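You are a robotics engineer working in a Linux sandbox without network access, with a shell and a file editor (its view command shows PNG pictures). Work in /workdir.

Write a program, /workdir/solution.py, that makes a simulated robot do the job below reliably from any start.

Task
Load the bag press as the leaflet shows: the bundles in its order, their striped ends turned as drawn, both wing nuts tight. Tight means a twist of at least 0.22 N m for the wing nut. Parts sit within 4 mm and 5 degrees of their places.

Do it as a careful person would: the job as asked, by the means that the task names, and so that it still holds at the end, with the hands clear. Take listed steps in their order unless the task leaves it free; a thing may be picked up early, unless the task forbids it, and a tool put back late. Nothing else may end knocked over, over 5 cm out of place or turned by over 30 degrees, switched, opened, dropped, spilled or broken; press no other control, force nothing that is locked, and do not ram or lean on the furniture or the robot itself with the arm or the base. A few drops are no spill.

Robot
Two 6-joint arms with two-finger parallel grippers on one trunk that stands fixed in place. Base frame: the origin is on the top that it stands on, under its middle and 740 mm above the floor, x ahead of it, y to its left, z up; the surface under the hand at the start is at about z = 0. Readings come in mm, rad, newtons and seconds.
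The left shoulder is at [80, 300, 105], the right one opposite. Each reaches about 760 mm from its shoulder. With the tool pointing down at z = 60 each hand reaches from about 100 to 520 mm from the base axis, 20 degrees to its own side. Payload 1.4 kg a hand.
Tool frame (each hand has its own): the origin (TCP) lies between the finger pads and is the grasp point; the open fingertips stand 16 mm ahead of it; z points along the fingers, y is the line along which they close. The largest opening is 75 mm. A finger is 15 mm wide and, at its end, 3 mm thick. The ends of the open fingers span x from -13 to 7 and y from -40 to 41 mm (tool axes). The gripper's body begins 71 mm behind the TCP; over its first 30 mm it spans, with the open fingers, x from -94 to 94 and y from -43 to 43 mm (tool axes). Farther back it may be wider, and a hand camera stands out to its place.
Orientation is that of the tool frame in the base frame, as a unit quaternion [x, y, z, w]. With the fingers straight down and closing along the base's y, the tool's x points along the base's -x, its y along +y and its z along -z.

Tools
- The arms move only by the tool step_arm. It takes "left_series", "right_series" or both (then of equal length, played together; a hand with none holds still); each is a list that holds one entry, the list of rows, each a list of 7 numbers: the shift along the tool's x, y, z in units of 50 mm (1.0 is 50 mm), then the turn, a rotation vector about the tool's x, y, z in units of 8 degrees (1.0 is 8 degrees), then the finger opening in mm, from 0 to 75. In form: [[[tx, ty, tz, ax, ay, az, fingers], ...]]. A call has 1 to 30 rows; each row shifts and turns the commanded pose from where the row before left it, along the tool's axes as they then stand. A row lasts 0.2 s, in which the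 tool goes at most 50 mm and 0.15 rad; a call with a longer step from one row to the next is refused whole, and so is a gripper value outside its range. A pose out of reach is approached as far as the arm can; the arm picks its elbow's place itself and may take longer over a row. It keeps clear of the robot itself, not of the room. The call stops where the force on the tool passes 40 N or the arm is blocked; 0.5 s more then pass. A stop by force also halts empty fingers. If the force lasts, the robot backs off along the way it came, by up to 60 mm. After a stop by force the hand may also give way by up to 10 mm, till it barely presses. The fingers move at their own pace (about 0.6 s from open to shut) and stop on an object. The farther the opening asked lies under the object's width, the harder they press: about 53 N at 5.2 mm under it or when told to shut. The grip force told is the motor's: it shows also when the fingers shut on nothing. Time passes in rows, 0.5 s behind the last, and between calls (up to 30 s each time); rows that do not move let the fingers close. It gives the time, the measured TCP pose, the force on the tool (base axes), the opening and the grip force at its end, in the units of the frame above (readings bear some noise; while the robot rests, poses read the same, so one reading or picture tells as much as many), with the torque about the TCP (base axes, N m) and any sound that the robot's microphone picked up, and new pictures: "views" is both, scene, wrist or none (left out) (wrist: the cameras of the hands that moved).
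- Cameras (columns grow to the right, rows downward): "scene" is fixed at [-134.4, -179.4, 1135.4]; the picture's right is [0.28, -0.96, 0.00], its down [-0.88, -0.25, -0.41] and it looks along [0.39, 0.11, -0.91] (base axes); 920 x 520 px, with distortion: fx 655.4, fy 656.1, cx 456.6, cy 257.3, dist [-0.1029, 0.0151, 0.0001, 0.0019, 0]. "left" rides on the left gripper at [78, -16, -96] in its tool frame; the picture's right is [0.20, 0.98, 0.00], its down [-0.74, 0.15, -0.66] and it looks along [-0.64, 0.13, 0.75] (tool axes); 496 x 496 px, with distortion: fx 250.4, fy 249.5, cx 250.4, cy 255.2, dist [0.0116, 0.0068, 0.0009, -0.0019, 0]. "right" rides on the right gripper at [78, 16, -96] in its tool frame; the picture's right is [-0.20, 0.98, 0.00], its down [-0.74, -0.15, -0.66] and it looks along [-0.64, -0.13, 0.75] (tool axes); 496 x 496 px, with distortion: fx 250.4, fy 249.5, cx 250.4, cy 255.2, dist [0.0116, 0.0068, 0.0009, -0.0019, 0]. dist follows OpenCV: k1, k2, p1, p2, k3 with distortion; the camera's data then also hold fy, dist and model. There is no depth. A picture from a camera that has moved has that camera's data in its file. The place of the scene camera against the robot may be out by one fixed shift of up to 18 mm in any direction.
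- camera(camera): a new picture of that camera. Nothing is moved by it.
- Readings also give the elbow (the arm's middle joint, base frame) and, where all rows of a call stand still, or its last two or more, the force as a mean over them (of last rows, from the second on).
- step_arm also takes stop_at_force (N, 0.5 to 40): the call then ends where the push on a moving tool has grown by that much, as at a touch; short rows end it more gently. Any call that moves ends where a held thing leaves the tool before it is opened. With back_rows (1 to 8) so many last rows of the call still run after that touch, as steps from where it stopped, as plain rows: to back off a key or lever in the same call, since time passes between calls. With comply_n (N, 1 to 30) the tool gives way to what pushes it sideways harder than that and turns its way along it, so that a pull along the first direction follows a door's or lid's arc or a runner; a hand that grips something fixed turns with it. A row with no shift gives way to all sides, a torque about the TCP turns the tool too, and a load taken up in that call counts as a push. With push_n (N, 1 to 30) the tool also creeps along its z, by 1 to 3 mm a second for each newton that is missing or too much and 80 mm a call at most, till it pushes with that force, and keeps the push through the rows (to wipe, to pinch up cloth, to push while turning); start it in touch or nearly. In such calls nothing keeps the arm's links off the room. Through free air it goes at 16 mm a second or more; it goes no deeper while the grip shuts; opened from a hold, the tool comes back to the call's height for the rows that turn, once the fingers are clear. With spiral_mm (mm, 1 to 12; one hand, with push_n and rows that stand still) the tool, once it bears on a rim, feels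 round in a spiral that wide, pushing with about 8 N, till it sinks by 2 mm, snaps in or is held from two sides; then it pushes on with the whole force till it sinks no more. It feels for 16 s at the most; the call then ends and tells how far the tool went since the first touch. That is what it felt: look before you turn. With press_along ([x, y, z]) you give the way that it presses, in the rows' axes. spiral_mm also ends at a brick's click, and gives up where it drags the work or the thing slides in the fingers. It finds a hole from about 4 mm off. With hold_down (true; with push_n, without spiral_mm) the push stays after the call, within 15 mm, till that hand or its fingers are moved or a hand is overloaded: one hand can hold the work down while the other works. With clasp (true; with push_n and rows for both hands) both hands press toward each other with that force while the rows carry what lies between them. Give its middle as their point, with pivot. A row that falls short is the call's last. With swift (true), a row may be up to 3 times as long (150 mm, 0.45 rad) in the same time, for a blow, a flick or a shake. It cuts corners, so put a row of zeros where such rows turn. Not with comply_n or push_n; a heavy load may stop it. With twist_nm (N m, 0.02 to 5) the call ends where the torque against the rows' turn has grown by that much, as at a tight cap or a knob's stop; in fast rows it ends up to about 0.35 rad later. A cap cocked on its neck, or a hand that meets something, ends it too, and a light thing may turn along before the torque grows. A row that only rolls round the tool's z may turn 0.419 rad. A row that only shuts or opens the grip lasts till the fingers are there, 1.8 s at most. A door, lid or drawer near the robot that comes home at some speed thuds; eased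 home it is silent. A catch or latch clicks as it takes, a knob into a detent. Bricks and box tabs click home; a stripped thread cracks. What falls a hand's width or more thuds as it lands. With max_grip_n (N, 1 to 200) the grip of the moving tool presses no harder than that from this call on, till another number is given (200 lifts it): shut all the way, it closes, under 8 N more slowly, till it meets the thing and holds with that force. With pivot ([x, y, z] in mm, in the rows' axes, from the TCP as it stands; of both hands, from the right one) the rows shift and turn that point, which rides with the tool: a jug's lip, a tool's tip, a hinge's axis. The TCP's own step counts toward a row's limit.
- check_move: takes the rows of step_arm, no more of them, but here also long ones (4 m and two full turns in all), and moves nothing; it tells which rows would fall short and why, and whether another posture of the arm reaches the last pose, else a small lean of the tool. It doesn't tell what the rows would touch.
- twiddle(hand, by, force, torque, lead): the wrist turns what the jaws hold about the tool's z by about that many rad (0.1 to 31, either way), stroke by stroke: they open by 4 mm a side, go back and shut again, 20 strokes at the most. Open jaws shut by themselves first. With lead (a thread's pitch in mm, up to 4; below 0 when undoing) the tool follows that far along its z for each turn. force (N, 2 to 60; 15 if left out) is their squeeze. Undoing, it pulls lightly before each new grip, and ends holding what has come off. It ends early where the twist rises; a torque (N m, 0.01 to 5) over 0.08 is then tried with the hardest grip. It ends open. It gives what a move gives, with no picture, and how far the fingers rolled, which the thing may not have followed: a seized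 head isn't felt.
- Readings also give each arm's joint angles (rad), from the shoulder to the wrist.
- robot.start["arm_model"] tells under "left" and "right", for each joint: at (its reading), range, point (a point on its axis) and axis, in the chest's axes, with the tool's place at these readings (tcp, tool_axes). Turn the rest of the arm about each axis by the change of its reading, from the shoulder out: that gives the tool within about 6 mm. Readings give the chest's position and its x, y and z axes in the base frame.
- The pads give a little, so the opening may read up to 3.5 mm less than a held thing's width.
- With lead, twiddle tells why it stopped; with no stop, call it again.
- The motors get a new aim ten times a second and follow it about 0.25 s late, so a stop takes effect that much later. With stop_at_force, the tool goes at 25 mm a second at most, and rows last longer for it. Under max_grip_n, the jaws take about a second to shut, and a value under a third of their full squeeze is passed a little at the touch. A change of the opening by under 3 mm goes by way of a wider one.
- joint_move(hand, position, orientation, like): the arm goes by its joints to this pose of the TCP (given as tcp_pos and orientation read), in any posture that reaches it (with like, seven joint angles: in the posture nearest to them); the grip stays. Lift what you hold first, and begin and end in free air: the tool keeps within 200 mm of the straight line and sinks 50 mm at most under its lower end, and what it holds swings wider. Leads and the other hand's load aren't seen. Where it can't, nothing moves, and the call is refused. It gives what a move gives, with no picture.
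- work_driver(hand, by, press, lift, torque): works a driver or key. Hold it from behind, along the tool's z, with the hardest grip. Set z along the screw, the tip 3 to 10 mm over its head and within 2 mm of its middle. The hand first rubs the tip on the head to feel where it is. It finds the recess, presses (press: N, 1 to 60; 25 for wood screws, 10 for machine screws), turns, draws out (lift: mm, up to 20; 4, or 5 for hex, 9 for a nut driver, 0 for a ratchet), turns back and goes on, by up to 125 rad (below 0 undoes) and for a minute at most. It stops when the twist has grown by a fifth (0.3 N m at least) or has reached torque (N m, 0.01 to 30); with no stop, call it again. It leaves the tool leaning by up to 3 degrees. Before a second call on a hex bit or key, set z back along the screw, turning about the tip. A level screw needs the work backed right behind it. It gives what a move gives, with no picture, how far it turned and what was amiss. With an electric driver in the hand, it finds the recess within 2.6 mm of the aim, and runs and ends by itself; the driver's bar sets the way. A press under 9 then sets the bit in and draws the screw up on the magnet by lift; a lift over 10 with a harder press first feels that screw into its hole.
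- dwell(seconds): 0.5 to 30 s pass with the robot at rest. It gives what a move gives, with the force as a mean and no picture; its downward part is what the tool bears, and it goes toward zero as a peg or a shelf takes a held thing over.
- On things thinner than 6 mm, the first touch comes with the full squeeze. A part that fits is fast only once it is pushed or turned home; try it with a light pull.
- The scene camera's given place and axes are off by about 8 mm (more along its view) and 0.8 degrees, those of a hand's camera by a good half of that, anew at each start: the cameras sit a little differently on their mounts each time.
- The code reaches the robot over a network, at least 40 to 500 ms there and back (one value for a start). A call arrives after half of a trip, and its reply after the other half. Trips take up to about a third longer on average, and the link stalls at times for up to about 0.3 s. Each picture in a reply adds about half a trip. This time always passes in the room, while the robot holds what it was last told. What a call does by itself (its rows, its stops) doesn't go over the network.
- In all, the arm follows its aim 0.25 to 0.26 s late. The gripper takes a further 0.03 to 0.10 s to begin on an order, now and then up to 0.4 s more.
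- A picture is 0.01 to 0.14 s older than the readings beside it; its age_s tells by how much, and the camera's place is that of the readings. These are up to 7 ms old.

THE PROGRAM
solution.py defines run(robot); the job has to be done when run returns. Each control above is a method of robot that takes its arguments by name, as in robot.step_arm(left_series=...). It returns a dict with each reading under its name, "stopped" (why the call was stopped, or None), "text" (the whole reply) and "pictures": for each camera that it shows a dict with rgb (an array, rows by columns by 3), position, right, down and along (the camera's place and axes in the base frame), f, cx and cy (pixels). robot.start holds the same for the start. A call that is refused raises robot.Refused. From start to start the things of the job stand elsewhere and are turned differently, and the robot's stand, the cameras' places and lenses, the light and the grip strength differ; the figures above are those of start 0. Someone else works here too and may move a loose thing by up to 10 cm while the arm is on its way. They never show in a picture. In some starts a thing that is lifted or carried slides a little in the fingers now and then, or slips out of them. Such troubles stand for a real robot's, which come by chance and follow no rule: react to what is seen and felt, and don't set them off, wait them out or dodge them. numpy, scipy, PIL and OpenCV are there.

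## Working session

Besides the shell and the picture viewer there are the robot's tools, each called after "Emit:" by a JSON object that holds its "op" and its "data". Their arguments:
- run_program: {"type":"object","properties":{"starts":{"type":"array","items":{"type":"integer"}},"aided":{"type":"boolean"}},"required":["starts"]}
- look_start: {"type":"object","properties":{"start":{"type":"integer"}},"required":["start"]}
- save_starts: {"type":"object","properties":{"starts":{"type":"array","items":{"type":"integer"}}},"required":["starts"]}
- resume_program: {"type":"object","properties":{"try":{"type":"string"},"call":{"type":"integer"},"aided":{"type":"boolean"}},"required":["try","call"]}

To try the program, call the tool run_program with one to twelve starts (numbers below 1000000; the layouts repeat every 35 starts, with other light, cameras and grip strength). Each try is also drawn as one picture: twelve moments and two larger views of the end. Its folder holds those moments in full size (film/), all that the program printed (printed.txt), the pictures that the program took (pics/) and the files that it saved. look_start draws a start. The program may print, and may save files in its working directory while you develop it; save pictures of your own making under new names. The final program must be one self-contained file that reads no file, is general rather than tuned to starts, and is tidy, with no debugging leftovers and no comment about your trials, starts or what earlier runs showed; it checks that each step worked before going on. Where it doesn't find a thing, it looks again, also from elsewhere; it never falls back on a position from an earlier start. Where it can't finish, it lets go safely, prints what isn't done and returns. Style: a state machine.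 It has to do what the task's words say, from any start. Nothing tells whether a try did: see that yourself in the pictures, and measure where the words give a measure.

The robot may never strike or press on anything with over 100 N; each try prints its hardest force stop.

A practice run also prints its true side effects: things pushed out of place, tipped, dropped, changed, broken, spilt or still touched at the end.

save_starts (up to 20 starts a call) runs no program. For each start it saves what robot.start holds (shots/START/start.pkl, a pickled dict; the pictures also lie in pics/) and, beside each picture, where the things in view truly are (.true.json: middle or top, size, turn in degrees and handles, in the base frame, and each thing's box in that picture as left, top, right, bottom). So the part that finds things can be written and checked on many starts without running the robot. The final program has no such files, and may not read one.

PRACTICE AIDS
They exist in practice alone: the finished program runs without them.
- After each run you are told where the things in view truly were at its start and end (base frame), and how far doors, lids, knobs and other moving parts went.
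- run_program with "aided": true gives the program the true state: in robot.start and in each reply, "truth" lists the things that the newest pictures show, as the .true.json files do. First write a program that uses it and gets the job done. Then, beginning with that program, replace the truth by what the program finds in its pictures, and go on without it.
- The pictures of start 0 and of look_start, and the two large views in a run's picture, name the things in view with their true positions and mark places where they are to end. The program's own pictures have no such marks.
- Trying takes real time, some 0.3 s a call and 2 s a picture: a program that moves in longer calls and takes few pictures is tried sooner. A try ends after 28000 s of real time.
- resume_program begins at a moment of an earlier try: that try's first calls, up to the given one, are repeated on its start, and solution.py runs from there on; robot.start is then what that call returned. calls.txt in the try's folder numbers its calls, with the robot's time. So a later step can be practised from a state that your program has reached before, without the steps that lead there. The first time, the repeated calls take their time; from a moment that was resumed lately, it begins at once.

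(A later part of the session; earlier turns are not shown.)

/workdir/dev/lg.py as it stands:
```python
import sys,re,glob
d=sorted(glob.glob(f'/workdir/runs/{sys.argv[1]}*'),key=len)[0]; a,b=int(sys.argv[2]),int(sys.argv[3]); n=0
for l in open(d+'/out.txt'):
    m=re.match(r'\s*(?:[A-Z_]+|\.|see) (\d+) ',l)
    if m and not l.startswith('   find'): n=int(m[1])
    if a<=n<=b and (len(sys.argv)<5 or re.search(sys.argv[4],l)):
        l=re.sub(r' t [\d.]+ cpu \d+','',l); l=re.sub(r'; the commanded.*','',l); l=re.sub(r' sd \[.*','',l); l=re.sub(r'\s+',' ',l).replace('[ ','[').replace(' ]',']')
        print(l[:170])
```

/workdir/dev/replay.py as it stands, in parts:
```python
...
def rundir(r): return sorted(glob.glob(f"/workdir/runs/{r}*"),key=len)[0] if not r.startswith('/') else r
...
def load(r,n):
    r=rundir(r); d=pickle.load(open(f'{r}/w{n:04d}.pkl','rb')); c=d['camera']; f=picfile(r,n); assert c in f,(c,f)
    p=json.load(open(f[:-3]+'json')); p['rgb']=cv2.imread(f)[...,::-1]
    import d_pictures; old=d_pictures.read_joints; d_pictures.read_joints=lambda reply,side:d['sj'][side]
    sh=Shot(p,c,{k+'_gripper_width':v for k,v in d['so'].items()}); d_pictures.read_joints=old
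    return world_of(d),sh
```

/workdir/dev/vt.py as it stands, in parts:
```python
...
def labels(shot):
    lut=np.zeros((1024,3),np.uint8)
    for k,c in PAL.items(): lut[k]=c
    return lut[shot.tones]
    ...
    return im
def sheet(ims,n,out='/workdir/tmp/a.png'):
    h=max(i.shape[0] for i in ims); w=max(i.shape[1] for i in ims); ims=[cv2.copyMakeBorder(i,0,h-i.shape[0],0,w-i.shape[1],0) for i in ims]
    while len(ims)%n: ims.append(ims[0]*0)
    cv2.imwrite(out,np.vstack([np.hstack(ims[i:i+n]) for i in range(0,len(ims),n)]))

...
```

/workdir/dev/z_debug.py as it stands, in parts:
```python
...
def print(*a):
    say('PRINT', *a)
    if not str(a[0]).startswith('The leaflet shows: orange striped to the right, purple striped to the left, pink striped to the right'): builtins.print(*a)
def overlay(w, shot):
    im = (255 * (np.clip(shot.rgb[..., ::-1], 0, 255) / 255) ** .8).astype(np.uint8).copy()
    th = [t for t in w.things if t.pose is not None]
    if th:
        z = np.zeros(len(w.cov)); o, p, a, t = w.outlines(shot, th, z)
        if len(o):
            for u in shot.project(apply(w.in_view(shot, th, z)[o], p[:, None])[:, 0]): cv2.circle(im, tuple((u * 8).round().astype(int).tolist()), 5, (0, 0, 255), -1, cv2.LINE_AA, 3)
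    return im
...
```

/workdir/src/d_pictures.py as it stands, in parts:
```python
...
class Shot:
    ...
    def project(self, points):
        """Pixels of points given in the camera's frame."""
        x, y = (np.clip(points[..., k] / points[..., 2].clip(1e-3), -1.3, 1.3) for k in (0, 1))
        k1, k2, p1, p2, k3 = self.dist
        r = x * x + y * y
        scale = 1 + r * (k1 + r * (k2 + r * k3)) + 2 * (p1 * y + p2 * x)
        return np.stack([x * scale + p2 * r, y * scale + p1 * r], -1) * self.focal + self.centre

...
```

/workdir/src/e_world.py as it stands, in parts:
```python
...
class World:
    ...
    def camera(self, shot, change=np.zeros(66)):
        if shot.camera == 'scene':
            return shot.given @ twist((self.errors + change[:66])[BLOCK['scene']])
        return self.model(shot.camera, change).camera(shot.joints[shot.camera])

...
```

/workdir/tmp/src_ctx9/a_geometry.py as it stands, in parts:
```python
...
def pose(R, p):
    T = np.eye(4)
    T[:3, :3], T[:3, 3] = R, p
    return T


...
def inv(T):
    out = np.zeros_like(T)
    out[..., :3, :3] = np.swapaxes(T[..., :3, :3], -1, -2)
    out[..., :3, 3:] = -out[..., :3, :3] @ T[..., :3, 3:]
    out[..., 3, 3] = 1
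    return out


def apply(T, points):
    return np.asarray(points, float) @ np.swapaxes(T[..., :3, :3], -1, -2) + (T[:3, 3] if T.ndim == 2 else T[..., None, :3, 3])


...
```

View /workdir/runs/046_start1019/film.png

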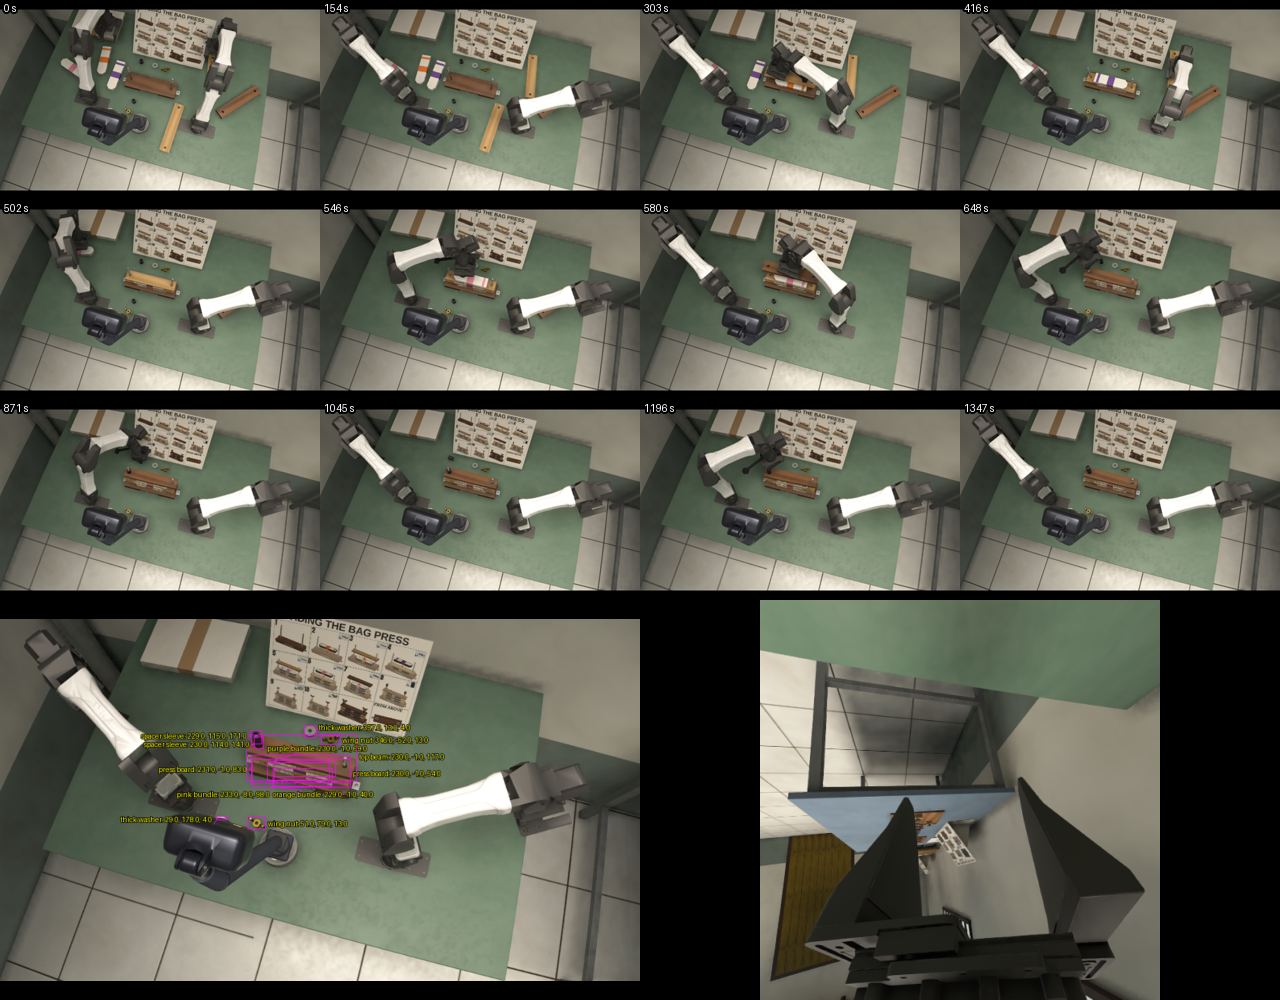

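```bash
cd /workdir && python dev/lg.py 046_start1019 476 543 | cut -c1-150
```

```text
 see 476 left 6 ora?(133,0.32,0.00) pur?(46,0.24,0.00) sle(199,0.89,0.00) [-0.1 0. -0. 0. 0. -0.] 
TAKE 476 sleeve [104.2 69.3 -0.] rel [-67.7 -115.3 -0. 0. 0. 136.5] 
 . 477 l 4 at [103.9 71.7 29.6] lag [0.2 -1.1 1.2] F [0.3 0.3 0.4] Mz -0.01 w 20.0 
 . 478 l 5 at [104.7 67.8 54.7] lag [0.5 -1.2 -0.5] F [-0.4 0. -2.6] Mz -0.02 w 20.0 
 see 479 left 9 sle(103,1.00,0.00) [-0.4 -0.4 -0.1 -0. 0. -0.] 
BRING 479 sleeve [104.4 67.6 54.2] rel [-66.1 -115. 54.2 -0. -0. 136.6] 
 . 480 l 4 at [217.7 119.4 216.7] lag [0.6 -0.5 1.] F [-1.3 1.6 -3.4] Mz -0.05 w 20.0 
 see 481 left 12 sle(103,0.71,0.00) [-0.1 -0.1 -0. -0. 0. -0.] 
 . 482 l 2 at [218.5 118.6 182.9] lag [-0.1 0.4 0.1] F [1.5 -1.6 1.9] Mz -0.01 w 20.0 
 see 483 left 10 sle(103,0.67,0.00) [-0. -0. -0. -0. 0. -0.] 
THREAD 483 sleeve [218.5 118.4 183.2] rel [-115.3 -0.3 183.2 -0.2 0.3 169.1] 
 . 484 l 2 at [219.3 116.8 183.4] lag [0.9 -1.2 0.4] F [-1.2 1.7 -3.3] Mz -0.03 w 20.0 
 . 485 l 2 at [218.3 117.7 183.3] lag [0.8 -1.3 0.8] F [1.9 -0.8 2.5] Mz -0.03 w 20.0 
 . 486 l 3 at [217.2 119.1 179.4] lag [-0.3 -0.3 0.1] F [2.3 -1.9 1.8] Mz -0.01 w 20.0 
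 . 487 l 2 at [217.5 118.9 177.8] lag [-0.6 0. -0.3] F [0.8 0.1 -0.7] Mz 0.01 w 20.0 
 . 488 l 2 at [218.1 118.4 177.6] lag [-0.6 0. 0.6] F [0.8 0.4 0.9] Mz -0.02 w 20.0 
 . 489 l 5 at [218.5 117.8 169.5] lag [-0.1 -0.7 0.2] F [2.5 -1.8 1.7] Mz -0.01 w 20.0 
 see 490 left 9 sle(103,0.50,0.00) [0.1 0.1 -0.1 0. 0. 0.] 
 . 491 l 5 at [219.2 117.9 161.9] lag [0.1 -0.7 0.2] F [0.6 -1.1 2.7] Mz -0.02 w 20.0 
 SLID 492 [-1.3 -1.7 -2.9 -5. 4.2 -0.] 
 see 492 left 8 ora?(88,0.49,0.00) sle(109,0.51,0.00) [-0.2 -0.3 -0.3 -1.1 0.9 -0.] 
 . 493 l 6 at [218.4 118.6 141.9] lag [-0.8 1.3 -1.] F [-3. 4.4 -6.6] Mz -0.03 w 19.8 
 . 494 l 2 at [218.5 118.5 142.8] lag [-1.5 2.4 -1.2] F [-1. 1.8 -6.2] Mz 0.0 w 19.6 
 . 495 l 2 at [218.3 118.2 143.6] lag [-2.6 3.2 -0.6] F [1.9 -0.5 -0.6] Mz -0.01 w 19.6 
 . 496 l 2 at [219. 118.6 143.6] lag [-3.1 4.5 0.1] F [-1.3 0.6 -0.1] Mz 0.04 w 19.6 
 . 497 l 2 at [219.2 118.7 143.4] lag [-3.4 5.8 0.5] F [-1. 2.2 -0.3] Mz 0.02 w 19.6 
 . 498 l 2 at [218.6 118. 143.4] lag [-4.4 6.4 0.9] F [-1.8 2.5 0.4] Mz 0.05 w 19.6 
 . 499 l 2 at [219.1 118.9 143.] lag [-4.7 8. 0.9] F [-0.1 -0.7 2.7] Mz 0.02 w 19.6 
 . 500 l 3 at [218.3 118.4 141.4] lag [-5.7 8.5 2.3] F [0. -0.1 4.7] Mz 0.02 w 19.6 
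 . 501 l 2 at [218.8 118.5 139.8] lag [-5.8 9.3 3.] F [-1.4 1. 6.2] Mz 0.0 w 19.6 
 . 502 l 2 at [219. 118.8 137.2] lag [-5.9 10.3 2.7] F [-1.4 1.4 7.9] Mz 0.06 w 19.6 
 . 503 l 5 at [218.6 118.2 131.8] lag [-6.3 9.8 4.5] F [-1.6 2.5 14.5] Mz 0.03 w 19.6 
 SLID 504 [-0.2 -0.2 1.7 5.9 -5. 0.] 
 see 504 left 9 sle(80,0.57,0.00) [0. 0.1 0. -0. 0. 0.] 
 . 505 l 4 at [220.6 116.8 138.7] lag [1.8 -0.2 -3.9] F [-1.2 0.8 -1.2] Mz 0.06 w 19.6 
 . 506 l 3 at [220.1 116.1 142.5] lag [2.8 -0.9 -2.7] F [-1.1 1.4 -2.9] Mz 0.0 w 19.6 
 . 507 l 2 at [220.5 116.5 143.7] lag [4.3 -1.4 -2.] F [-2.2 1.8 -3.2] Mz -0.03 w 19.6 
 . 508 l 2 at [220.1 116.2 143.6] lag [5.6 -2.3 -1.4] F [-1.6 3.2 -1.8] Mz 0.01 w 19.6 
 . 509 l 2 at [220. 116.4 142.9] lag [6.7 -2.9 -1.5] F [-0.6 0.3 -0.4] Mz 0.02 w 19.6 
 . 510 l 2 at [219.7 116.2 143.] lag [7.7 -3.8 -1.6] F [-1.2 2.5 -2.4] Mz 0.02 w 19.6 
 . 511 l 2 at [219.2 116.3 143.] lag [8.3 -4.6 -1.6] F [1.5 -1.2 1.6] Mz -0.01 w 19.6 
 . 512 l 3 at [219.5 116.6 140.3] lag [8.8 -4.7 -1.2] F [0.9 -1. 1.5] Mz 0.02 w 19.6 
 . 513 l 2 at [219.2 116.2 138.9] lag [9. -5.3 -0.9] F [-2.2 1.7 -1.6] Mz -0.01 w 19.6 
 . 514 l 2 at [219. 116.4 137.4] lag [9.1 -5.5 -0.6] F [1.8 -1.6 2.4] Mz -0.01 w 19.6 
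 . 515 l 5 at [219.3 116.5 133.9] lag [9.2 -5.2 3.2] F [-0.2 0.4 16.7] Mz 0.01 w 19.6 
 UNSEEN 516 [0. -0. 0. 0. 0. 0.] 
 see 516 left 7 pre?(597,0.27,0.00) sle?(80,0.27,0.00) [-0.1 -0.1 0. 0. -0. 0.] 
 . 517 l 3 at [220.6 116.4 140.] lag [1.5 0. -2.9] F [-1.8 2.3 -3.4] Mz 0.03 w 19.6 
 . 518 l 3 at [219.9 116.1 143.6] lag [2.1 -0.1 -0.7] F [-1.3 3.4 -1.9] Mz -0.05 w 19.6 
 . 519 l 2 at [219.4 116.1 143.2] lag [2.6 -0.6 -0.4] F [-0.3 3.2 -2.7] Mz 0.01 w 19.6 
 . 520 l 2 at [219.7 116.1 142.9] lag [3.2 -1. -0.4] F [2.7 -2.1 2.5] Mz -0.03 w 19.6 
 . 521 l 2 at [219.7 115.9 142.7] lag [3.6 -1.3 -0.5] F [3.8 -0.8 2.2] Mz -0.02 w 19.6 
 . 522 l 3 at [219.6 116. 142.7] lag [4.1 -1.8 -0.7] F [-0.1 3.5 -2.7] Mz -0.03 w 19.6 
 . 523 l 2 at [219.5 116.3 143.5] lag [4.7 -1.9 -0.] F [1.3 -1.5 1.] Mz 0.03 w 19.6 
 . 524 l 3 at [219.6 116.2 140.5] lag [5.2 -1.9 0.5] F [2.7 -1.9 1.9] Mz 0.07 w 19.6 
 . 525 l 2 at [219.2 115.8 138.6] lag [5.1 -2.4 0.5] F [1.1 -0.9 1.3] Mz 0.01 w 19.6 
 . 526 l 2 at [219. 115.8 137.3] lag [5.2 -2.8 1.] F [2.8 -1.7 2.3] Mz -0.01 w 19.6 
 . 527 l 5 at [219.1 115.9 130.8] lag [5.2 -2.6 1.8] F [1.5 0.7 2.] Mz 0.03 w 19.6 
 UNSEEN 528 [0. -0. 0. 0. 0. 0.] 
 see 528 left 7 pre?(581,0.30,0.00) sle?(80,0.26,0.00) [-0. -0. 0. -0. 0. 0.] 
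 . 529 l 5 at [220.3 117.2 124.7] lag [5.7 -2.1 1.5] F [0.3 -1.4 4.5] Mz 0.05 w 19.6 
 SLID 530 [-1.3 -1.6 0.8 -6.3 5.3 -0.] 
 see 530 left 8 pre?(615,0.26,0.00) sle(27,0.51,0.00) [-0. -0. 0.2 -0.6 0.5 0.] 
LOWER 530 sleeve [221.3 115.2 125.7] rel [-112.1 2.4 125.6 -9.4 -9.5 168.7] 
 . 531 l 5 at [220.8 114.8 125.3] lag [5.2 -2.4 1.9] F [1.9 0.4 5.6] Mz 0.03 w 19.6 
RELEASE 531 sleeve [220.8 114.8 125.3] rel [-111.7 1.9 125.3 -9.5 -9.4 168.6] 
 . 532 l 4 at [215. 119.6 154.7] lag [4.5 -3.2 1.] F [0.3 0.3 2.3] Mz -0.03 w 33.6 
 . 533 l 4 at [216.8 117.5 211.1] lag [2.3 -2. -0.3] F [-2.6 1.6 -2.7] Mz 0.05 w 33.6 
 see 534 left 10 sle?(140,0.38,0.00) [1.8 1.5 -0.2 -0. 0. -0.] 
INSPECT 534 sleeve [219.6 116.8 125.8] rel [-114. 0.8 125.8 -0. 0. 168.7] 
 . 535 l 4 at [216.6 116.6 211.6] lag [2.1 -2.4 -0.1] F [-0.2 0.9 -1.5] Mz 0.0 w 75.0 
 . 536 l 2 at [186.7 146.9 233.6] lag [-0.3 -1.1 -1.4] F [1. 0.6 0.9] Mz -0.06 w 75.0 
 see 537 left 4 pre?(150,0.43,0.00) sle?(139,0.34,0.00) [0.4 0.4 -0. -0. 0. 0.] 
 . 538 l 2 at [202. 151.6 237.5] lag [2.3 -1.7 -0.2] F [-1.5 0.7 -3.3] Mz 0.05 w 75.0 
 see 539 left 8 sle?(133,0.39,0.00) [0.1 -0.1 -0. -0. 0. 0.] 
 . 540 l 2 at [185.4 148.9 234.4] lag [-1.4 0. -0.9] F [1.3 -0.5 2.3] Mz -0.04 w 75.0 
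 see 541 left 5 pre?(149,0.34,0.00) sle?(143,0.29,0.00) [-0. 0.2 -0. -0. 0. 0.] 
SEARCH 541 
 . 542 l 2 at [159.3 510.2 268.4] lag [-1. -0.3 -0.7] F [0.4 -1.5 -0.4] Mz 0.07 w 75.0 
 see 543 scene 8 pin?(106,0.17,0.00) boa?(158,0.46,0.00) boa?(155,0.15,0.00) 
 find washer 1 None 
 find sleeve 1 None 
EXAMINE 543 
PLAN 543 
APPROACH 543 sleeve [347.2 100.6 -0.] rel [-96.2 128.2 -0. 0. 0. 145.9] 
 carry left True [-2.3 1.3 -29.3 20.8 -5.6 148.] [218.8 117.8 126.] roll -0 
```

```bash
cd /workdir && cat dev/replay.py; python dev/lg.py 046_start1019 389 465 | cut -c1-150
```

```text
from vt import *
from h_job import *
import glob
def rundir(r): return sorted(glob.glob(f"/workdir/runs/{r}*"),key=len)[0] if not r.startswith('/') else r
def world_of(d):
    w=World(); w.errors,w.cov,w.joints=d['errors'],d['cov'],d['joints']
    for t,x in zip(w.things,d['things']): t.pose,t.hand,t.hold,t.fitted=x
    return w
def picfile(r,n):
    cams=[int(l.split()[0]) for l in open(f'{r}/calls.txt') if l.split()[-1]=='camera']
    files=sorted((f for f in glob.glob(f'{r}/pics/*.png') if '/000_' not in f),key=lambda f:int(f.split('/')[-1].split('_')[0]))
    return files[len(files)-len(cams)+cams.index(n)]
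def load(r,n):
    r=rundir(r); d=pickle.load(open(f'{r}/w{n:04d}.pkl','rb')); c=d['camera']; f=picfile(r,n); assert c in f,(c,f)
    p=json.load(open(f[:-3]+'json')); p['rgb']=cv2.imread(f)[...,::-1]
    import d_pictures; old=d_pictures.read_joints; d_pictures.read_joints=lambda reply,side:d['sj'][side]
    sh=Shot(p,c,{k+'_gripper_width':v for k,v in d['so'].items()}); d_pictures.read_joints=old
    return world_of(d),sh
 . 389 l 2 at [221.5 4.3 181.] lag [1. 0.9 -1.6] F [1.2 -3.4 2.] Mz 0.06 w 51.1 
LOWER 389 pink bundle [221.5 4.3 181.] rel [-1.3 1.2 180.9 -0.1 0.7 0.4] 
 . 390 l 10 at [220.6 4.3 106.9] lag [0.2 0.9 -0.7] F [2. -3.2 0.8] Mz 0.04 w 51.1 
 see 391 left 8 pin(633,0.95,0.00) [0. -0. 0. -0. -0. -0.] 
 see 392 scene 8 pur?(43,0.40,0.00) pin(124,0.92,0.00) [-0.1 -0. 0.1 -0. 0. -0.] 
 . 393 l 3 at [221.1 4.3 95.5] lag [0.6 0.9 -0.1] F [0.7 -0.8 0.3] Mz 0.04 w 51.1 
 . 394 l 3 at [220.4 3.3 95.] lag [0.6 1. -1.5] F [1.2 -2.9 0.4] Mz 0.01 w 51.1 
 . 395 l 2 at [220. 2.5 95.8] lag [0.4 0.5 -1.8] F [-1.7 1.8 -2.2] Mz 0.05 w 51.1 
 . 396 l 2 at [220.3 2.7 95.8] lag [0.3 0.2 -2.1] F [0.7 -1.4 -0.5] Mz 0.03 w 51.1 
 . 397 l 2 at [220. 3.4 94.5] lag [0. 0.7 -0.5] F [1.2 -1.9 1.7] Mz 0.03 w 51.1 
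 . 398 l 3 at [220.3 3.6 90.1] lag [0.2 1.2 -1.] F [-0.2 -1.7 0.5] Mz 0.02 w 51.1 
 . 399 l 2 at [220.3 3.1 87.9] lag [0.1 1. -0.8] F [0.2 -0.3 1.1] Mz 0.02 w 51.1 
RELEASE 399 pink bundle [220.3 3.1 87.9] rel [-0.1 -0. 87.8 -0.1 -0.2 0.] 
 . 400 l 4 at [219.7 36. 111.7] lag [0.2 0.7 -1.] F [0.7 -1.8 1.6] Mz -0.02 w 64.2 
 . 401 l 4 at [220.1 35.8 200.4] lag [0.3 -0.3 -1.2] F [-2.9 4.1 -2.5] Mz 0.04 w 64.2 
 see 402 left 8 pin(768,0.81,0.00) [-0.4 -0.1 -0.1 -0. -0. -0.2] 
 see 403 scene 7 pur?(79,0.41,0.00) pin(205,0.61,0.00) boa?(203,0.38,0.00) [0.1 -0. -0. 0. 0. 0.] 
INSPECT 403 pink bundle [220.2 3.4 87.9] rel [-0.4 -0.1 87.8 -0. -0. -0.2] 
 . 404 l 4 at [219.9 36. 200.3] lag [0.1 0.2 -1.5] F [0.9 -1.5 2.] Mz 0.01 w 75.0 
 . 405 l 2 at [196.5 18.9 195.8] lag [0.6 -0.9 1.1] F [0. 3.9 -3.2] Mz -0.09 w 75.0 
 see 406 left 9 pin(1102,0.96,0.00) [0.1 -0.7 -0. 0. -0. 0.1] 
NEXT_STEP 406 pink bundle [219.5 3.3 87.9] rel [-0.3 -0.8 87.8 0. -0. -0.1] 
EXAMINE 406 
PLAN 406 
APPROACH 406 beam [262.6 -493.7 0.] rel [497.2 36.2 -0.2 -0. 0. -132.8] 
 carry right True [-23.5 -0. -21.4 -31.1 -0. -176.4] [220.3 3.1 108.] roll 0 
 . 407 l 2 at [160.2 511. 268.2] lag [0. 0.8 -1.] F [0.8 0.7 2.2] Mz 0.04 w 75.0 
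 . 408 r 2 at [247. -475.5 76.5] lag [1.6 2.2 0.1] F [-0.8 0.9 1.2] Mz -0.02 w 66.0 
 see 409 right 1 bea(551,0.99,0.00) [-0.5 0.5 -0. -0. 0. 0.3] 
 see 410 scene 9 pur?(101,0.43,0.00) boa?(243,0.38,0.00) [0. -0. -0. -0. -0. -0.] 
DESCEND 411 beam [262.7 -494.4 0.] rel [497.9 36.2 -0.2 -0. 0. -132.4] 
 . 412 r 3 at [247.3 -477.4 41.1] lag [2. 1.2 0.7] F [0.5 0.9 1.3] Mz -0.04 w 66.0 
 see 413 right 1 bea(560,0.97,0.00) [0.5 0.4 -0. -0. 0. 0.1] 
 . 414 r 2 at [244.8 -478.3 39.2] lag [2.1 1.3 -0.5] F [0.3 -1.2 1.1] Mz -0.05 w 66.0 
 . 415 r 2 at [244.8 -479.9 40.5] lag [2.3 -0.1 -0.4] F [-1.4 3.3 -0.6] Mz -0.01 w 66.0 
 . 416 r 2 at [243.7 -478.7 40.6] lag [1.4 -0.3 -0.2] F [2.4 -1.5 0.4] Mz -0.02 w 66.0 
 . 417 r 4 at [243.9 -478.5 31.5] lag [1. -0.1 0.2] F [0.4 -1.1 1.2] Mz 0.04 w 66.0 
 . 418 r 4 at [243.7 -478.4 24.7] lag [0.4 -0. 0.2] F [-0.3 0.2 1.4] Mz 0.02 w 66.0 
 . 419 r 3 at [244.8 -478.2 22.] lag [1. 0.3 0.7] F [-0.6 0.1 2.2] Mz 0.04 w 66.0 
 see 420 right 1 bea(552,0.92,0.00) [0. -1.5 0. 0. -0. 0.2] 
TAKE 420 beam [263. -493.3 0.] rel [496.8 36.6 -0.2 -0. 0. -132.1] 
 . 421 r 4 at [245.3 -478.1 21.3] lag [1. -0. 0.3] F [-1.4 0.3 0.5] Mz 0.02 w 53.6 
 . 422 r 5 at [261.8 -491.8 52.2] lag [-1. 1.3 -2.8] F [-0.3 0.1 -4.2] Mz -0.01 w 53.6 
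 see 423 right 1 bea(451,1.00,0.00) [-0.5 1. 0.1 -0.2 0. 0.2] 
 see 424 scene 9 pur?(101,0.43,0.00) boa?(243,0.38,0.00) [-0. -0. 0. 0. -0. -0.] 
BRING 424 beam [261.5 -492.9 52.3] rel [496.4 35.1 52.1 -0.5 -0.1 -131.9] 
 . 425 r 6 at [221.9 -0.1 213.4] lag [1.5 -3. -1.5] F [-2.2 -2.8 -7.1] Mz 0.01 w 53.6 
 see 426 right 4 bea(468,1.00,0.00) [0.1 -0. 0.1 -0.1 -0. -0.] 
 see 427 scene 8 boa?(173,0.33,0.00) bea(111,0.94,0.00) [-0. 0. 0. -0. 0. -0.] 
 . 428 r 2 at [220.6 0.5 179.9] lag [0.3 -2.3 -2.7] F [1.1 1. -0.1] Mz 0.01 w 53.6 
 see 429 right 4 bea(468,1.00,0.00) [0.1 -0. 0.1 -0.1 -0. -0.] 
 see 430 scene 6 pin?(169,0.47,0.00) boa?(152,0.46,0.00) boa?(164,0.28,0.00) bea(112,0.88,0.00) [0. 0. 0. -0. 0. -0.] 
THREAD 430 beam [221.3 0.3 180.1] rel [2.8 1. 180.1 -0.2 -0.6 -0.2] 
 . 431 r 3 at [220.6 2.1 182.5] lag [0.7 -0.8 -0.3] F [1.9 1.1 -0.2] Mz 0.03 w 53.6 
 . 432 r 2 at [220.3 1.6 181.6] lag [1.1 -2.1 -1.6] F [0. 0.2 -3.1] Mz 0.03 w 53.6 
 . 433 r 2 at [220. 2.4 182.7] lag [1.2 -2.8 -1.8] F [0.9 -0.6 -3.8] Mz 0.01 w 53.6 
 . 434 r 2 at [220.7 4.2 184.8] lag [2.1 -1.7 -0.2] F [0.4 -0.1 -1.3] Mz 0.01 w 53.6 
 . 435 r 2 at [219.2 3.3 182.9] lag [1.6 -1.6 -0.3] F [2.9 2.3 -0.2] Mz 0.0 w 53.6 
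 . 436 r 2 at [219.6 3.4 182.8] lag [1.5 -1.3 -0.5] F [-1.6 -2.4 -4.1] Mz 0.05 w 53.6 
 . 437 r 3 at [219. 2.7 179.1] lag [0.8 -1.7 -1.2] F [2.2 2.4 2.] Mz 0.02 w 53.6 
 . 438 r 2 at [218.9 2.9 178.4] lag [0.3 -1.7 -0.9] F [2.5 2.6 0.7] Mz 0.06 w 53.6 
 . 439 r 2 at [219.4 2.5 176.9] lag [0.2 -2.3 -1.] F [3.2 3.8 1.8] Mz -0.02 w 53.6 
 . 440 r 5 at [220. 2.8 170.2] lag [0.8 -2. -0.8] F [1.8 3.7 1.2] Mz -0.01 w 53.6 
 see 441 right 4 bea(468,1.00,0.00) [0.1 -0.1 0.1 -0.2 -0. 0.] 
 see 442 scene 6 pin?(133,0.47,0.00) boa?(149,0.49,0.00) boa?(148,0.27,0.00) bea(118,0.91,0.00) [-0. -0. -0. 0. -0. 0.] 
 . 443 r 5 at [219.7 2.3 162.] lag [1.1 -2.2 -0.8] F [2.4 3.5 0.2] Mz -0.01 w 53.6 
 see 444 right 5 bea(468,1.00,0.00) [-0. -0. 0. -0. -0. -0.] 
 see 445 scene 5 pur?(98,0.48,0.00) pin?(113,0.46,0.00) boa?(149,0.47,0.00) boa?(138,0.26,0.00) bea(117,0.90,0.00) [-0. -0. -0. -0. -0. 0.] 
 . 446 r 6 at [220.1 2.4 142.6] lag [0.3 -0.3 -0.4] F [-2.9 -4.7 -5.] Mz 0.02 w 53.6 
 . 447 r 2 at [220.3 2.5 142.6] lag [0.8 -0.5 -0.7] F [2.1 2.2 0.7] Mz -0.01 w 53.6 
 . 448 r 2 at [219.9 2.8 142.7] lag [1. -0.4 -0.9] F [1. 1.8 -1.] Mz 0.02 w 53.6 
 . 449 r 3 at [219.9 2.2 139.9] lag [1.1 -1. -0.9] F [2.7 4.3 1.] Mz 0.0 w 53.6 
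 . 450 r 2 at [219.6 2.3 139.1] lag [0.9 -1.3 -0.3] F [0.8 1.7 -0.8] Mz -0.01 w 53.6 
 . 451 r 2 at [220. 2.7 137.6] lag [1.2 -1.1 0.1] F [-1.7 -2.3 -3.1] Mz 0.02 w 53.6 
 . 452 r 5 at [220.4 2.2 129.1] lag [1.6 -1.6 -0.7] F [2.7 2.3 0.5] Mz -0.02 w 53.6 
 see 453 right 8 bea(457,1.00,0.00) [0. -0. 0. -0. -0. -0.] 
 see 454 scene 5 pur?(55,0.40,0.00) boa?(121,0.48,0.00) boa?(88,0.35,0.00) bea(114,0.97,0.00) [-0. -0. -0. -0. -0. 0.] 
 . 455 r 5 at [221.1 2.1 122.9] lag [2.5 -1.8 0.1] F [-0.4 1.9 -0.3] Mz -0.03 w 53.6 
 see 456 right 8 bea(438,0.97,0.00) [-0. -0. 0.1 0. -0. -0.] 
 see 457 scene 6 pur?(45,0.34,0.00) boa?(81,0.33,0.00) bea(117,0.94,0.00) [-0. -0. -0. -0. -0. 0.] 
LOWER 457 beam [220.8 2.4 122.8] rel [0.6 0.5 122.7 -0.1 -0.4 -0.2] 
 . 458 r 5 at [220.4 2.6 115.7] lag [0.8 -0. -0.2] F [2.1 0.7 -0.3] Mz -0.07 w 53.6 
 . 459 r 5 at [220.3 2.6 107.9] lag [0.4 0. 0.5] F [1.4 3.2 3.8] Mz -0.03 w 53.6 
RELEASE 459 beam [220.3 2.6 107.9] rel [0.4 -0.1 107.9 -0.1 -0.1 -0.] 
 . 460 r 4 at [220. -20.7 128.7] lag [0.4 0.1 0.5] F [-0.2 0.6 0.5] Mz 0.01 w 65.5 
 . 461 r 4 at [221.4 -20.3 203.7] lag [1.1 0.5 -0.1] F [-2.5 -4.4 -3.6] Mz 0.01 w 65.5 
 see 462 right 8 bea(537,0.69,0.00) [0.2 0.6 -0. -0. -0. 0.] 
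 see 463 scene 5 pur?(97,0.48,0.00) pin?(90,0.17,0.00) boa?(142,0.24,0.00) bea(145,0.84,0.00) [-0.2 -0. -0. 0. -0. 0.] 
INSPECT 463 beam [220.9 2.7 108.] rel [0.4 0.5 108. -0. -0. 0.] 
NEXT_STEP 463 beam [220.9 2.7 108.] rel [0.4 0.5 108. -0. -0. 0.] 
EXAMINE 463 
PLAN 463 
APPROACH 463 sleeve [104.3 69.7 0.] rel [-68.2 -115.2 -0. 0. 0. 136.5] 
 carry left True [-1.7 2. -29.3 18. -8.4 128.3] [218.9 118. 126.] roll -0 
 . 464 r 2 at [171.3 -516.3 273.1] lag [2. 0.1 -0.9] F [-0.1 -0.9 1.4] Mz 0.04 w 65.5 
 . 465 l 4 at [160.1 510. 268.] lag [-0. -0.2 -1.1] F [-0.8 1.4 0.] Mz 0.02 w 34.5 
```

```bash
cd /workdir && cat dev/vt.py | head -50; cat > dev/x21.py <<'E'
from replay import *
r=rundir('046_start1019')
ims=[]
for n in (403,410,424,430,445,457,463,543):
    w,sh=load(r,n)
    c=sh.project(apply(inv(w.camera(sh))@w.press.pose,[(0,0,90)]))[0].astype(int)
    im=(255*(np.clip(sh.rgb[...,::-1],0,255)/255)**.7).astype(np.uint8)[c[1]-45:c[1]+45,c[0]-100:c[0]+100]
    im=cv2.resize(im,None,fx=3,fy=3,interpolation=cv2.INTER_CUBIC); cv2.putText(im,str(n),(5,20),0,.7,(0,255,255),2); ims.append(im)
cv2.imwrite('/workdir/tmp/a.png',np.vstack([np.hstack(ims[k:k+2]) for k in range(0,8,2)]))
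E
cd dev && OMP_NUM_THREADS=1 python x21.py
```

```text
import sys; sys.path[:0]=['/workdir/src','/workdir/dev']
from e_world import *
import pickle,time,json,geo
np.set_printoptions(precision=2,suppress=True,linewidth=200)
KIND={'press board':'board','top beam':'beam','spacer sleeve':'sleeve','thick washer':'washer','wing nut':'nut','blotting paper ream':'ream'}
def name(t): return KIND.get(t['name'],t['name'])
def true_pose(t):
    P=flat(*t['centre'][:2],t['yaw']*DEG,t['foot_top_z'][0])
    return P@spin(2,np.pi/2)@shift(-96) if t['name']=='leaflet' else P
def nearest(th,truth,T=None):
    T=th.pose if T is None else T
    c=[true_pose(t) for t in truth if name(t)==str(th)]
    if not c: return None
    P=min(c,key=lambda P:norm(P[:3,3]-T[:3,3])); per={'bundle':2*np.pi,'leaflet':2*np.pi,'sleeve':1e-9,'washer':1e-9}.get(th.kind,np.pi)
    return np.r_[T[:3,3]-P[:3,3],np.degrees(wrap(yaw_of(T)-yaw_of(P),per))]
PAL={1<<k:c for k,c in enumerate([(0,90,0),(220,220,220),(30,30,30),(100,200,230),(30,70,130),(0,120,255),(200,0,130),(200,130,255),(0,255,255)])}
def labels(shot):
    lut=np.zeros((1024,3),np.uint8)
    for k,c in PAL.items(): lut[k]=c
    return lut[shot.tones]
def overlay(w,shot,sc=1,things=None):
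    im=cv2.resize((255*(np.clip(shot.rgb[...,::-1],0,255)/255)**.8).astype(np.uint8),None,fx=sc,fy=sc,interpolation=cv2.INTER_CUBIC)
    th=[t for t in things or w.things if t.pose is not None]
    if th:
        z=np.zeros(len(w.cov)); o,p,a,t=w.outlines(shot,th,z); uv=shot.project(apply(w.in_view(shot,th,z)[o],p[:,None])[:,0])
        for u in uv: cv2.circle(im,tuple((((u+.5)*sc-.5)*8).round().astype(int).tolist()),5,(0,0,255),-1,cv2.LINE_AA,3)
    return im
def sheet(ims,n,out='/workdir/tmp/a.png'):
    h=max(i.shape[0] for i in ims); w=max(i.shape[1] for i in ims); ims=[cv2.copyMakeBorder(i,0,h-i.shape[0],0,w-i.shape[1],0) for i in ims]
    while len(ims)%n: ims.append(ims[0]*0)
    cv2.imwrite(out,np.vstack([np.hstack(ims[i:i+n]) for i in range(0,len(ims),n)]))

PRESS={k:c for c,ks in {(330,0):(0,2,7,12,14,15,21,22,26,30,31,32,34),(330,50):(1,3,16),(330,100):(8,11,20,25),(330,150):(28,),(330,200):(23,),(330,-100):(9,17,27),(330,-200):(13,33),(330,-300):(18,),(280,-50):(5,24),(280,0):(19,),(280,50):(10,),(280,100):(29,),(230,0):(4,),(375,120):(6,)}.items() for k in ks}
def truth(s): return geo.things(s if s<40 else s%35)+[dict(name='press',centre=[*PRESS[s%35],15],yaw=45 if s%35==6 else 90,foot_top_z=[0,30])]
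```

View /workdir/tmp/a.png

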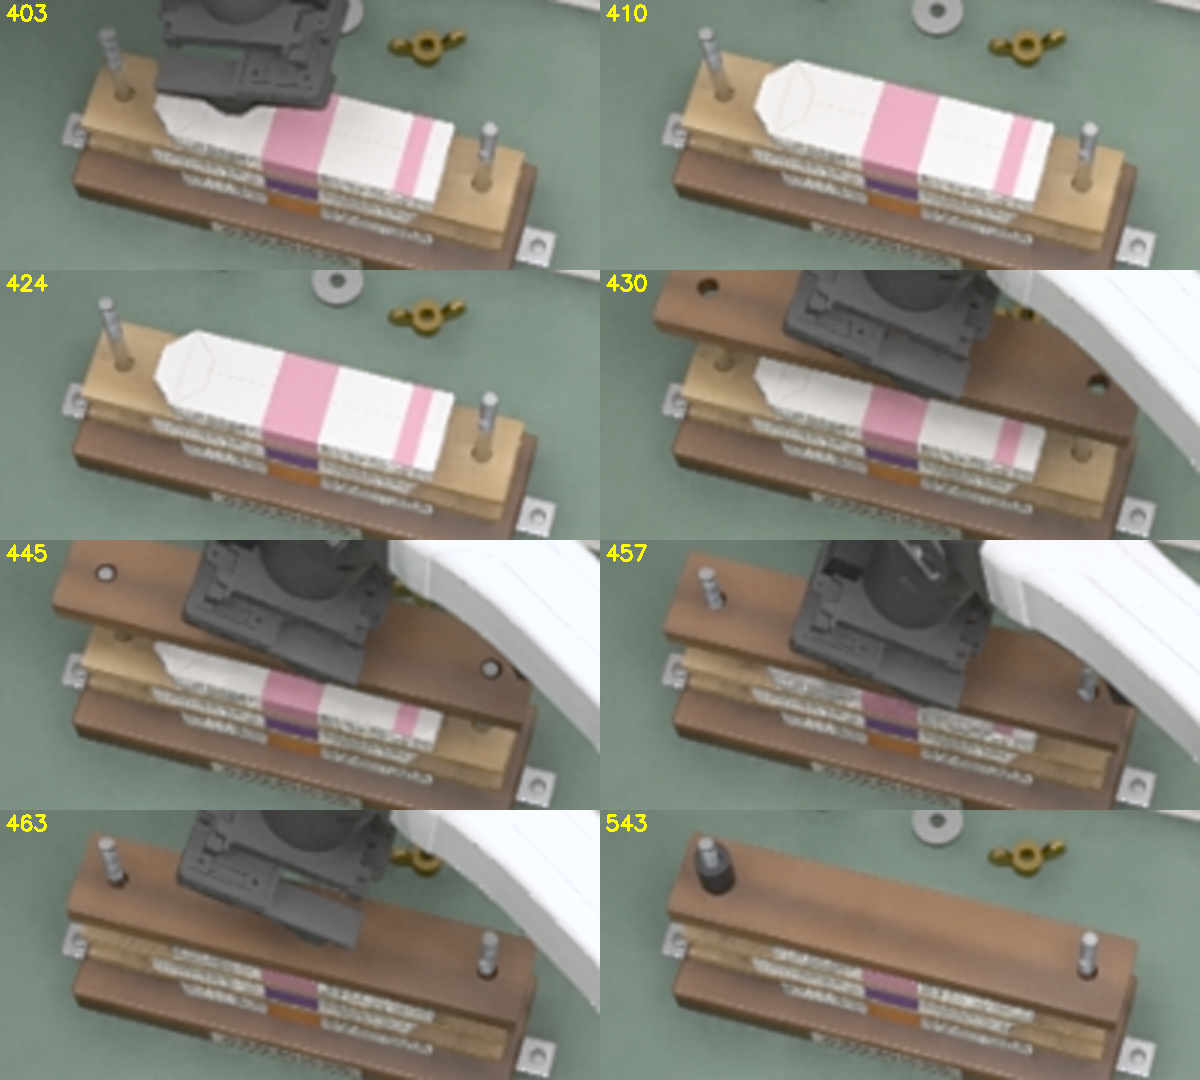

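```bash
cd /workdir && cat > dev/x22.py <<'E'
from replay import *
r=rundir('046_start1019')
ims=[]
for n in (534,537,539,541):
    w,sh=load(r,n)
    s=[t for t in w.parts if t.kind=='sleeve' and t.pose[2,3]>100][0]
    c=sh.project(apply(inv(w.camera(sh))@s.pose,[(0,0,15)]))[0].astype(int)
    k=5
    im=overlay(w,sh,k)[(c[1]-30)*k:(c[1]+30)*k,(c[0]-30)*k:(c[0]+30)*k]
    lb=cv2.resize(labels(sh)[c[1]-30:c[1]+30,c[0]-30:c[0]+30],None,fx=k,fy=k,interpolation=0)
    ims.append(np.vstack([im,lb]))
    print(n,(inv(w.press.pose)@s.pose)[:3,3], np.sqrt(np.diag(w.cov)[w.block[s]]))
sheet(ims,4)
E
cd dev && OMP_NUM_THREADS=1 python x22.py; cat ../src/d_pictures.py
```

```text
534 [-111.7     1.95  126.  ] [1.  1.  0.3 0.  0.  0. ]
537 [-113.96    0.77  125.79] [2.05 2.05 0.29 0.   0.   0.  ]
539 [-114.43    0.43  125.75] [2.04 2.15 0.29 0.   0.   0.  ]
541 [-114.46    0.52  125.73] [2.04 2.08 0.28 0.   0.   0.  ]
from c_shapes import *
# ------------------------------------------------------------------------------------------
# Pictures.  Each pixel gets one of TONES by its log(red / green), log(blue / green) and brightness.
# ------------------------------------------------------------------------------------------

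TABLE_RGB = np.float32([95, 115, 101])


def chroma(rgb, blur):
    smooth = cv2.GaussianBlur(rgb, (0, 0), blur) + 2
    return np.log(smooth[..., 0] / smooth[..., 1]), np.log(smooth[..., 2] / smooth[..., 1]), smooth.mean(2)


class Shot:
    """One picture, balanced on the table's green, with the arms' readings beside it."""

    def __init__(self, picture, camera, reply):
        self.camera, self.dist = camera, np.array(picture['dist'], float)
        self.focal, self.centre = np.array([picture['f'], picture['fy']]), np.array([picture['cx'], picture['cy']])
        axes = np.array([picture['right'], picture['down'], picture['along']]).T
        self.given = pose(Rotation.from_matrix(axes).as_matrix(), picture['position'])
        self.joints = {side: read_joints(reply, side) for side in SIDES}
        self.opening = {side: reply[side + '_gripper_width'] for side in SIDES}
        rgb = np.float32(picture['rgb'])
        red, blue, light = chroma(rgb, 1.)
        green = (red + blue < -0.22) & (red < -0.07) & (blue > -0.4) & (light > 30)
        self.rgb = rgb * (TABLE_RGB / np.median(rgb[green], 0)) if green.sum() > 500 else rgb
        self.size = np.array(rgb.shape[1::-1])
        red, blue, light = chroma(self.rgb, 0.8)
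        light = np.log(light)
        misfit = [np.min([(red - a) ** 2 + 0.5 * (blue - b) ** 2 + 0.03 * (light - np.float32(np.log(c))) ** 2 for a, b, c in samples], 0)
                  for samples in TONES.values()]
        self.tones = (1 << np.argmin(misfit, 0)).astype(np.uint16)
        self.tones[[0, -1]] = self.tones[:, [0, -1]] = 0

    def project(self, points):
        """Pixels of points given in the camera's frame."""
        x, y = (np.clip(points[..., k] / points[..., 2].clip(1e-3), -1.3, 1.3) for k in (0, 1))
        k1, k2, p1, p2, k3 = self.dist
        r = x * x + y * y
        scale = 1 + r * (k1 + r * (k2 + r * k3)) + 2 * (p1 * y + p2 * x)
        return np.stack([x * scale + p2 * r, y * scale + p1 * r], -1) * self.focal + self.centre

    def rays(self, pixels):
        flat_pixels = cv2.undistortPoints(((pixels - self.centre) / self.focal)[:, None], np.eye(3), self.dist)[:, 0]
        return np.c_[flat_pixels, np.ones(len(pixels))]

    def shows(self, points, border=5):
        pixels = self.project(points)
        return (points[..., 2] > 15) & (pixels > border).all(-1) & (pixels < self.size - border - 1).all(-1)

    def tone(self, pixels):
        """The tones at pixels; 0 outside the picture."""
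        index = (pixels + 0.5).astype(int).clip(0, self.size - 1)
        return self.tones[index[..., 1], index[..., 0]]

    def colour(self, pixels):
        return cv2.remap(self.rgb, np.float32(pixels), None, cv2.INTER_LINEAR, borderMode=cv2.BORDER_REPLICATE)

    def find_edges(self, pixels, normals, tones, reach):
        """How far out along each normal lies an edge with the given tones on its inner side; NaN for none."""
        steps = int(2 * min(2.5 * reach.max(), 30)) + 4
        offsets = np.arange(-steps, steps + 1) / 2
        line = pixels[:, None] + offsets[:, None] * normals[:, None]
        aside = normals[:, None, ::-1] * [1, -1]
        profile = sum(self.colour(line + k * aside) for k in (-1, 0, 1)) / 3
        contrast = norm(profile[:, 6:-2] - profile[:, 2:-6])
        seen, light, tones = self.tone(line), profile.sum(2), tones[:, None]
        inner, outer = seen[:, :-8], seen[:, 8:]
        darker = light[:, :-8] < 0.8 * light[:, 8:]
        fits = (inner & np.where(tones & WOOD, WOOD | TONE['brass'], tones) > 0) & (outer & tones == 0)
        fits |= (tones & TONE['black'] > 0) & (inner == TONE['grey']) & (outer & PLAIN == 0)
        fits |= (tones & TONE['darker'] > 0) & darker & ((inner & tones > 0) | (tones == TONE['darker']))
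        fits |= (tones & TONE['shiny'] > 0) & (inner != TONE['table']) & ~(darker & (outer == TONE['table']))
        fits &= (inner > 0) & (outer > 0) & (contrast > 10) & (abs(offsets[4:-4]) < 2.5 * reach[:, None])
        merit = (fits * np.minimum(contrast, 50) * np.exp(-0.5 * (offsets[4:-4] / reach[:, None]) ** 2))[:, 1:-1]
        before, here, after = contrast[:, :-2], contrast[:, 1:-1], contrast[:, 2:]
        merit *= (here >= before) & (here >= after)
        best = np.arange(len(pixels)), merit.argmax(1)
        fine = 0.25 * (before - after)[best] / np.minimum((before - 2 * here + after)[best], -1e-6)
        return np.where(merit[best] > 0, offsets[5:-5][best[1]] + fine, np.nan)
```

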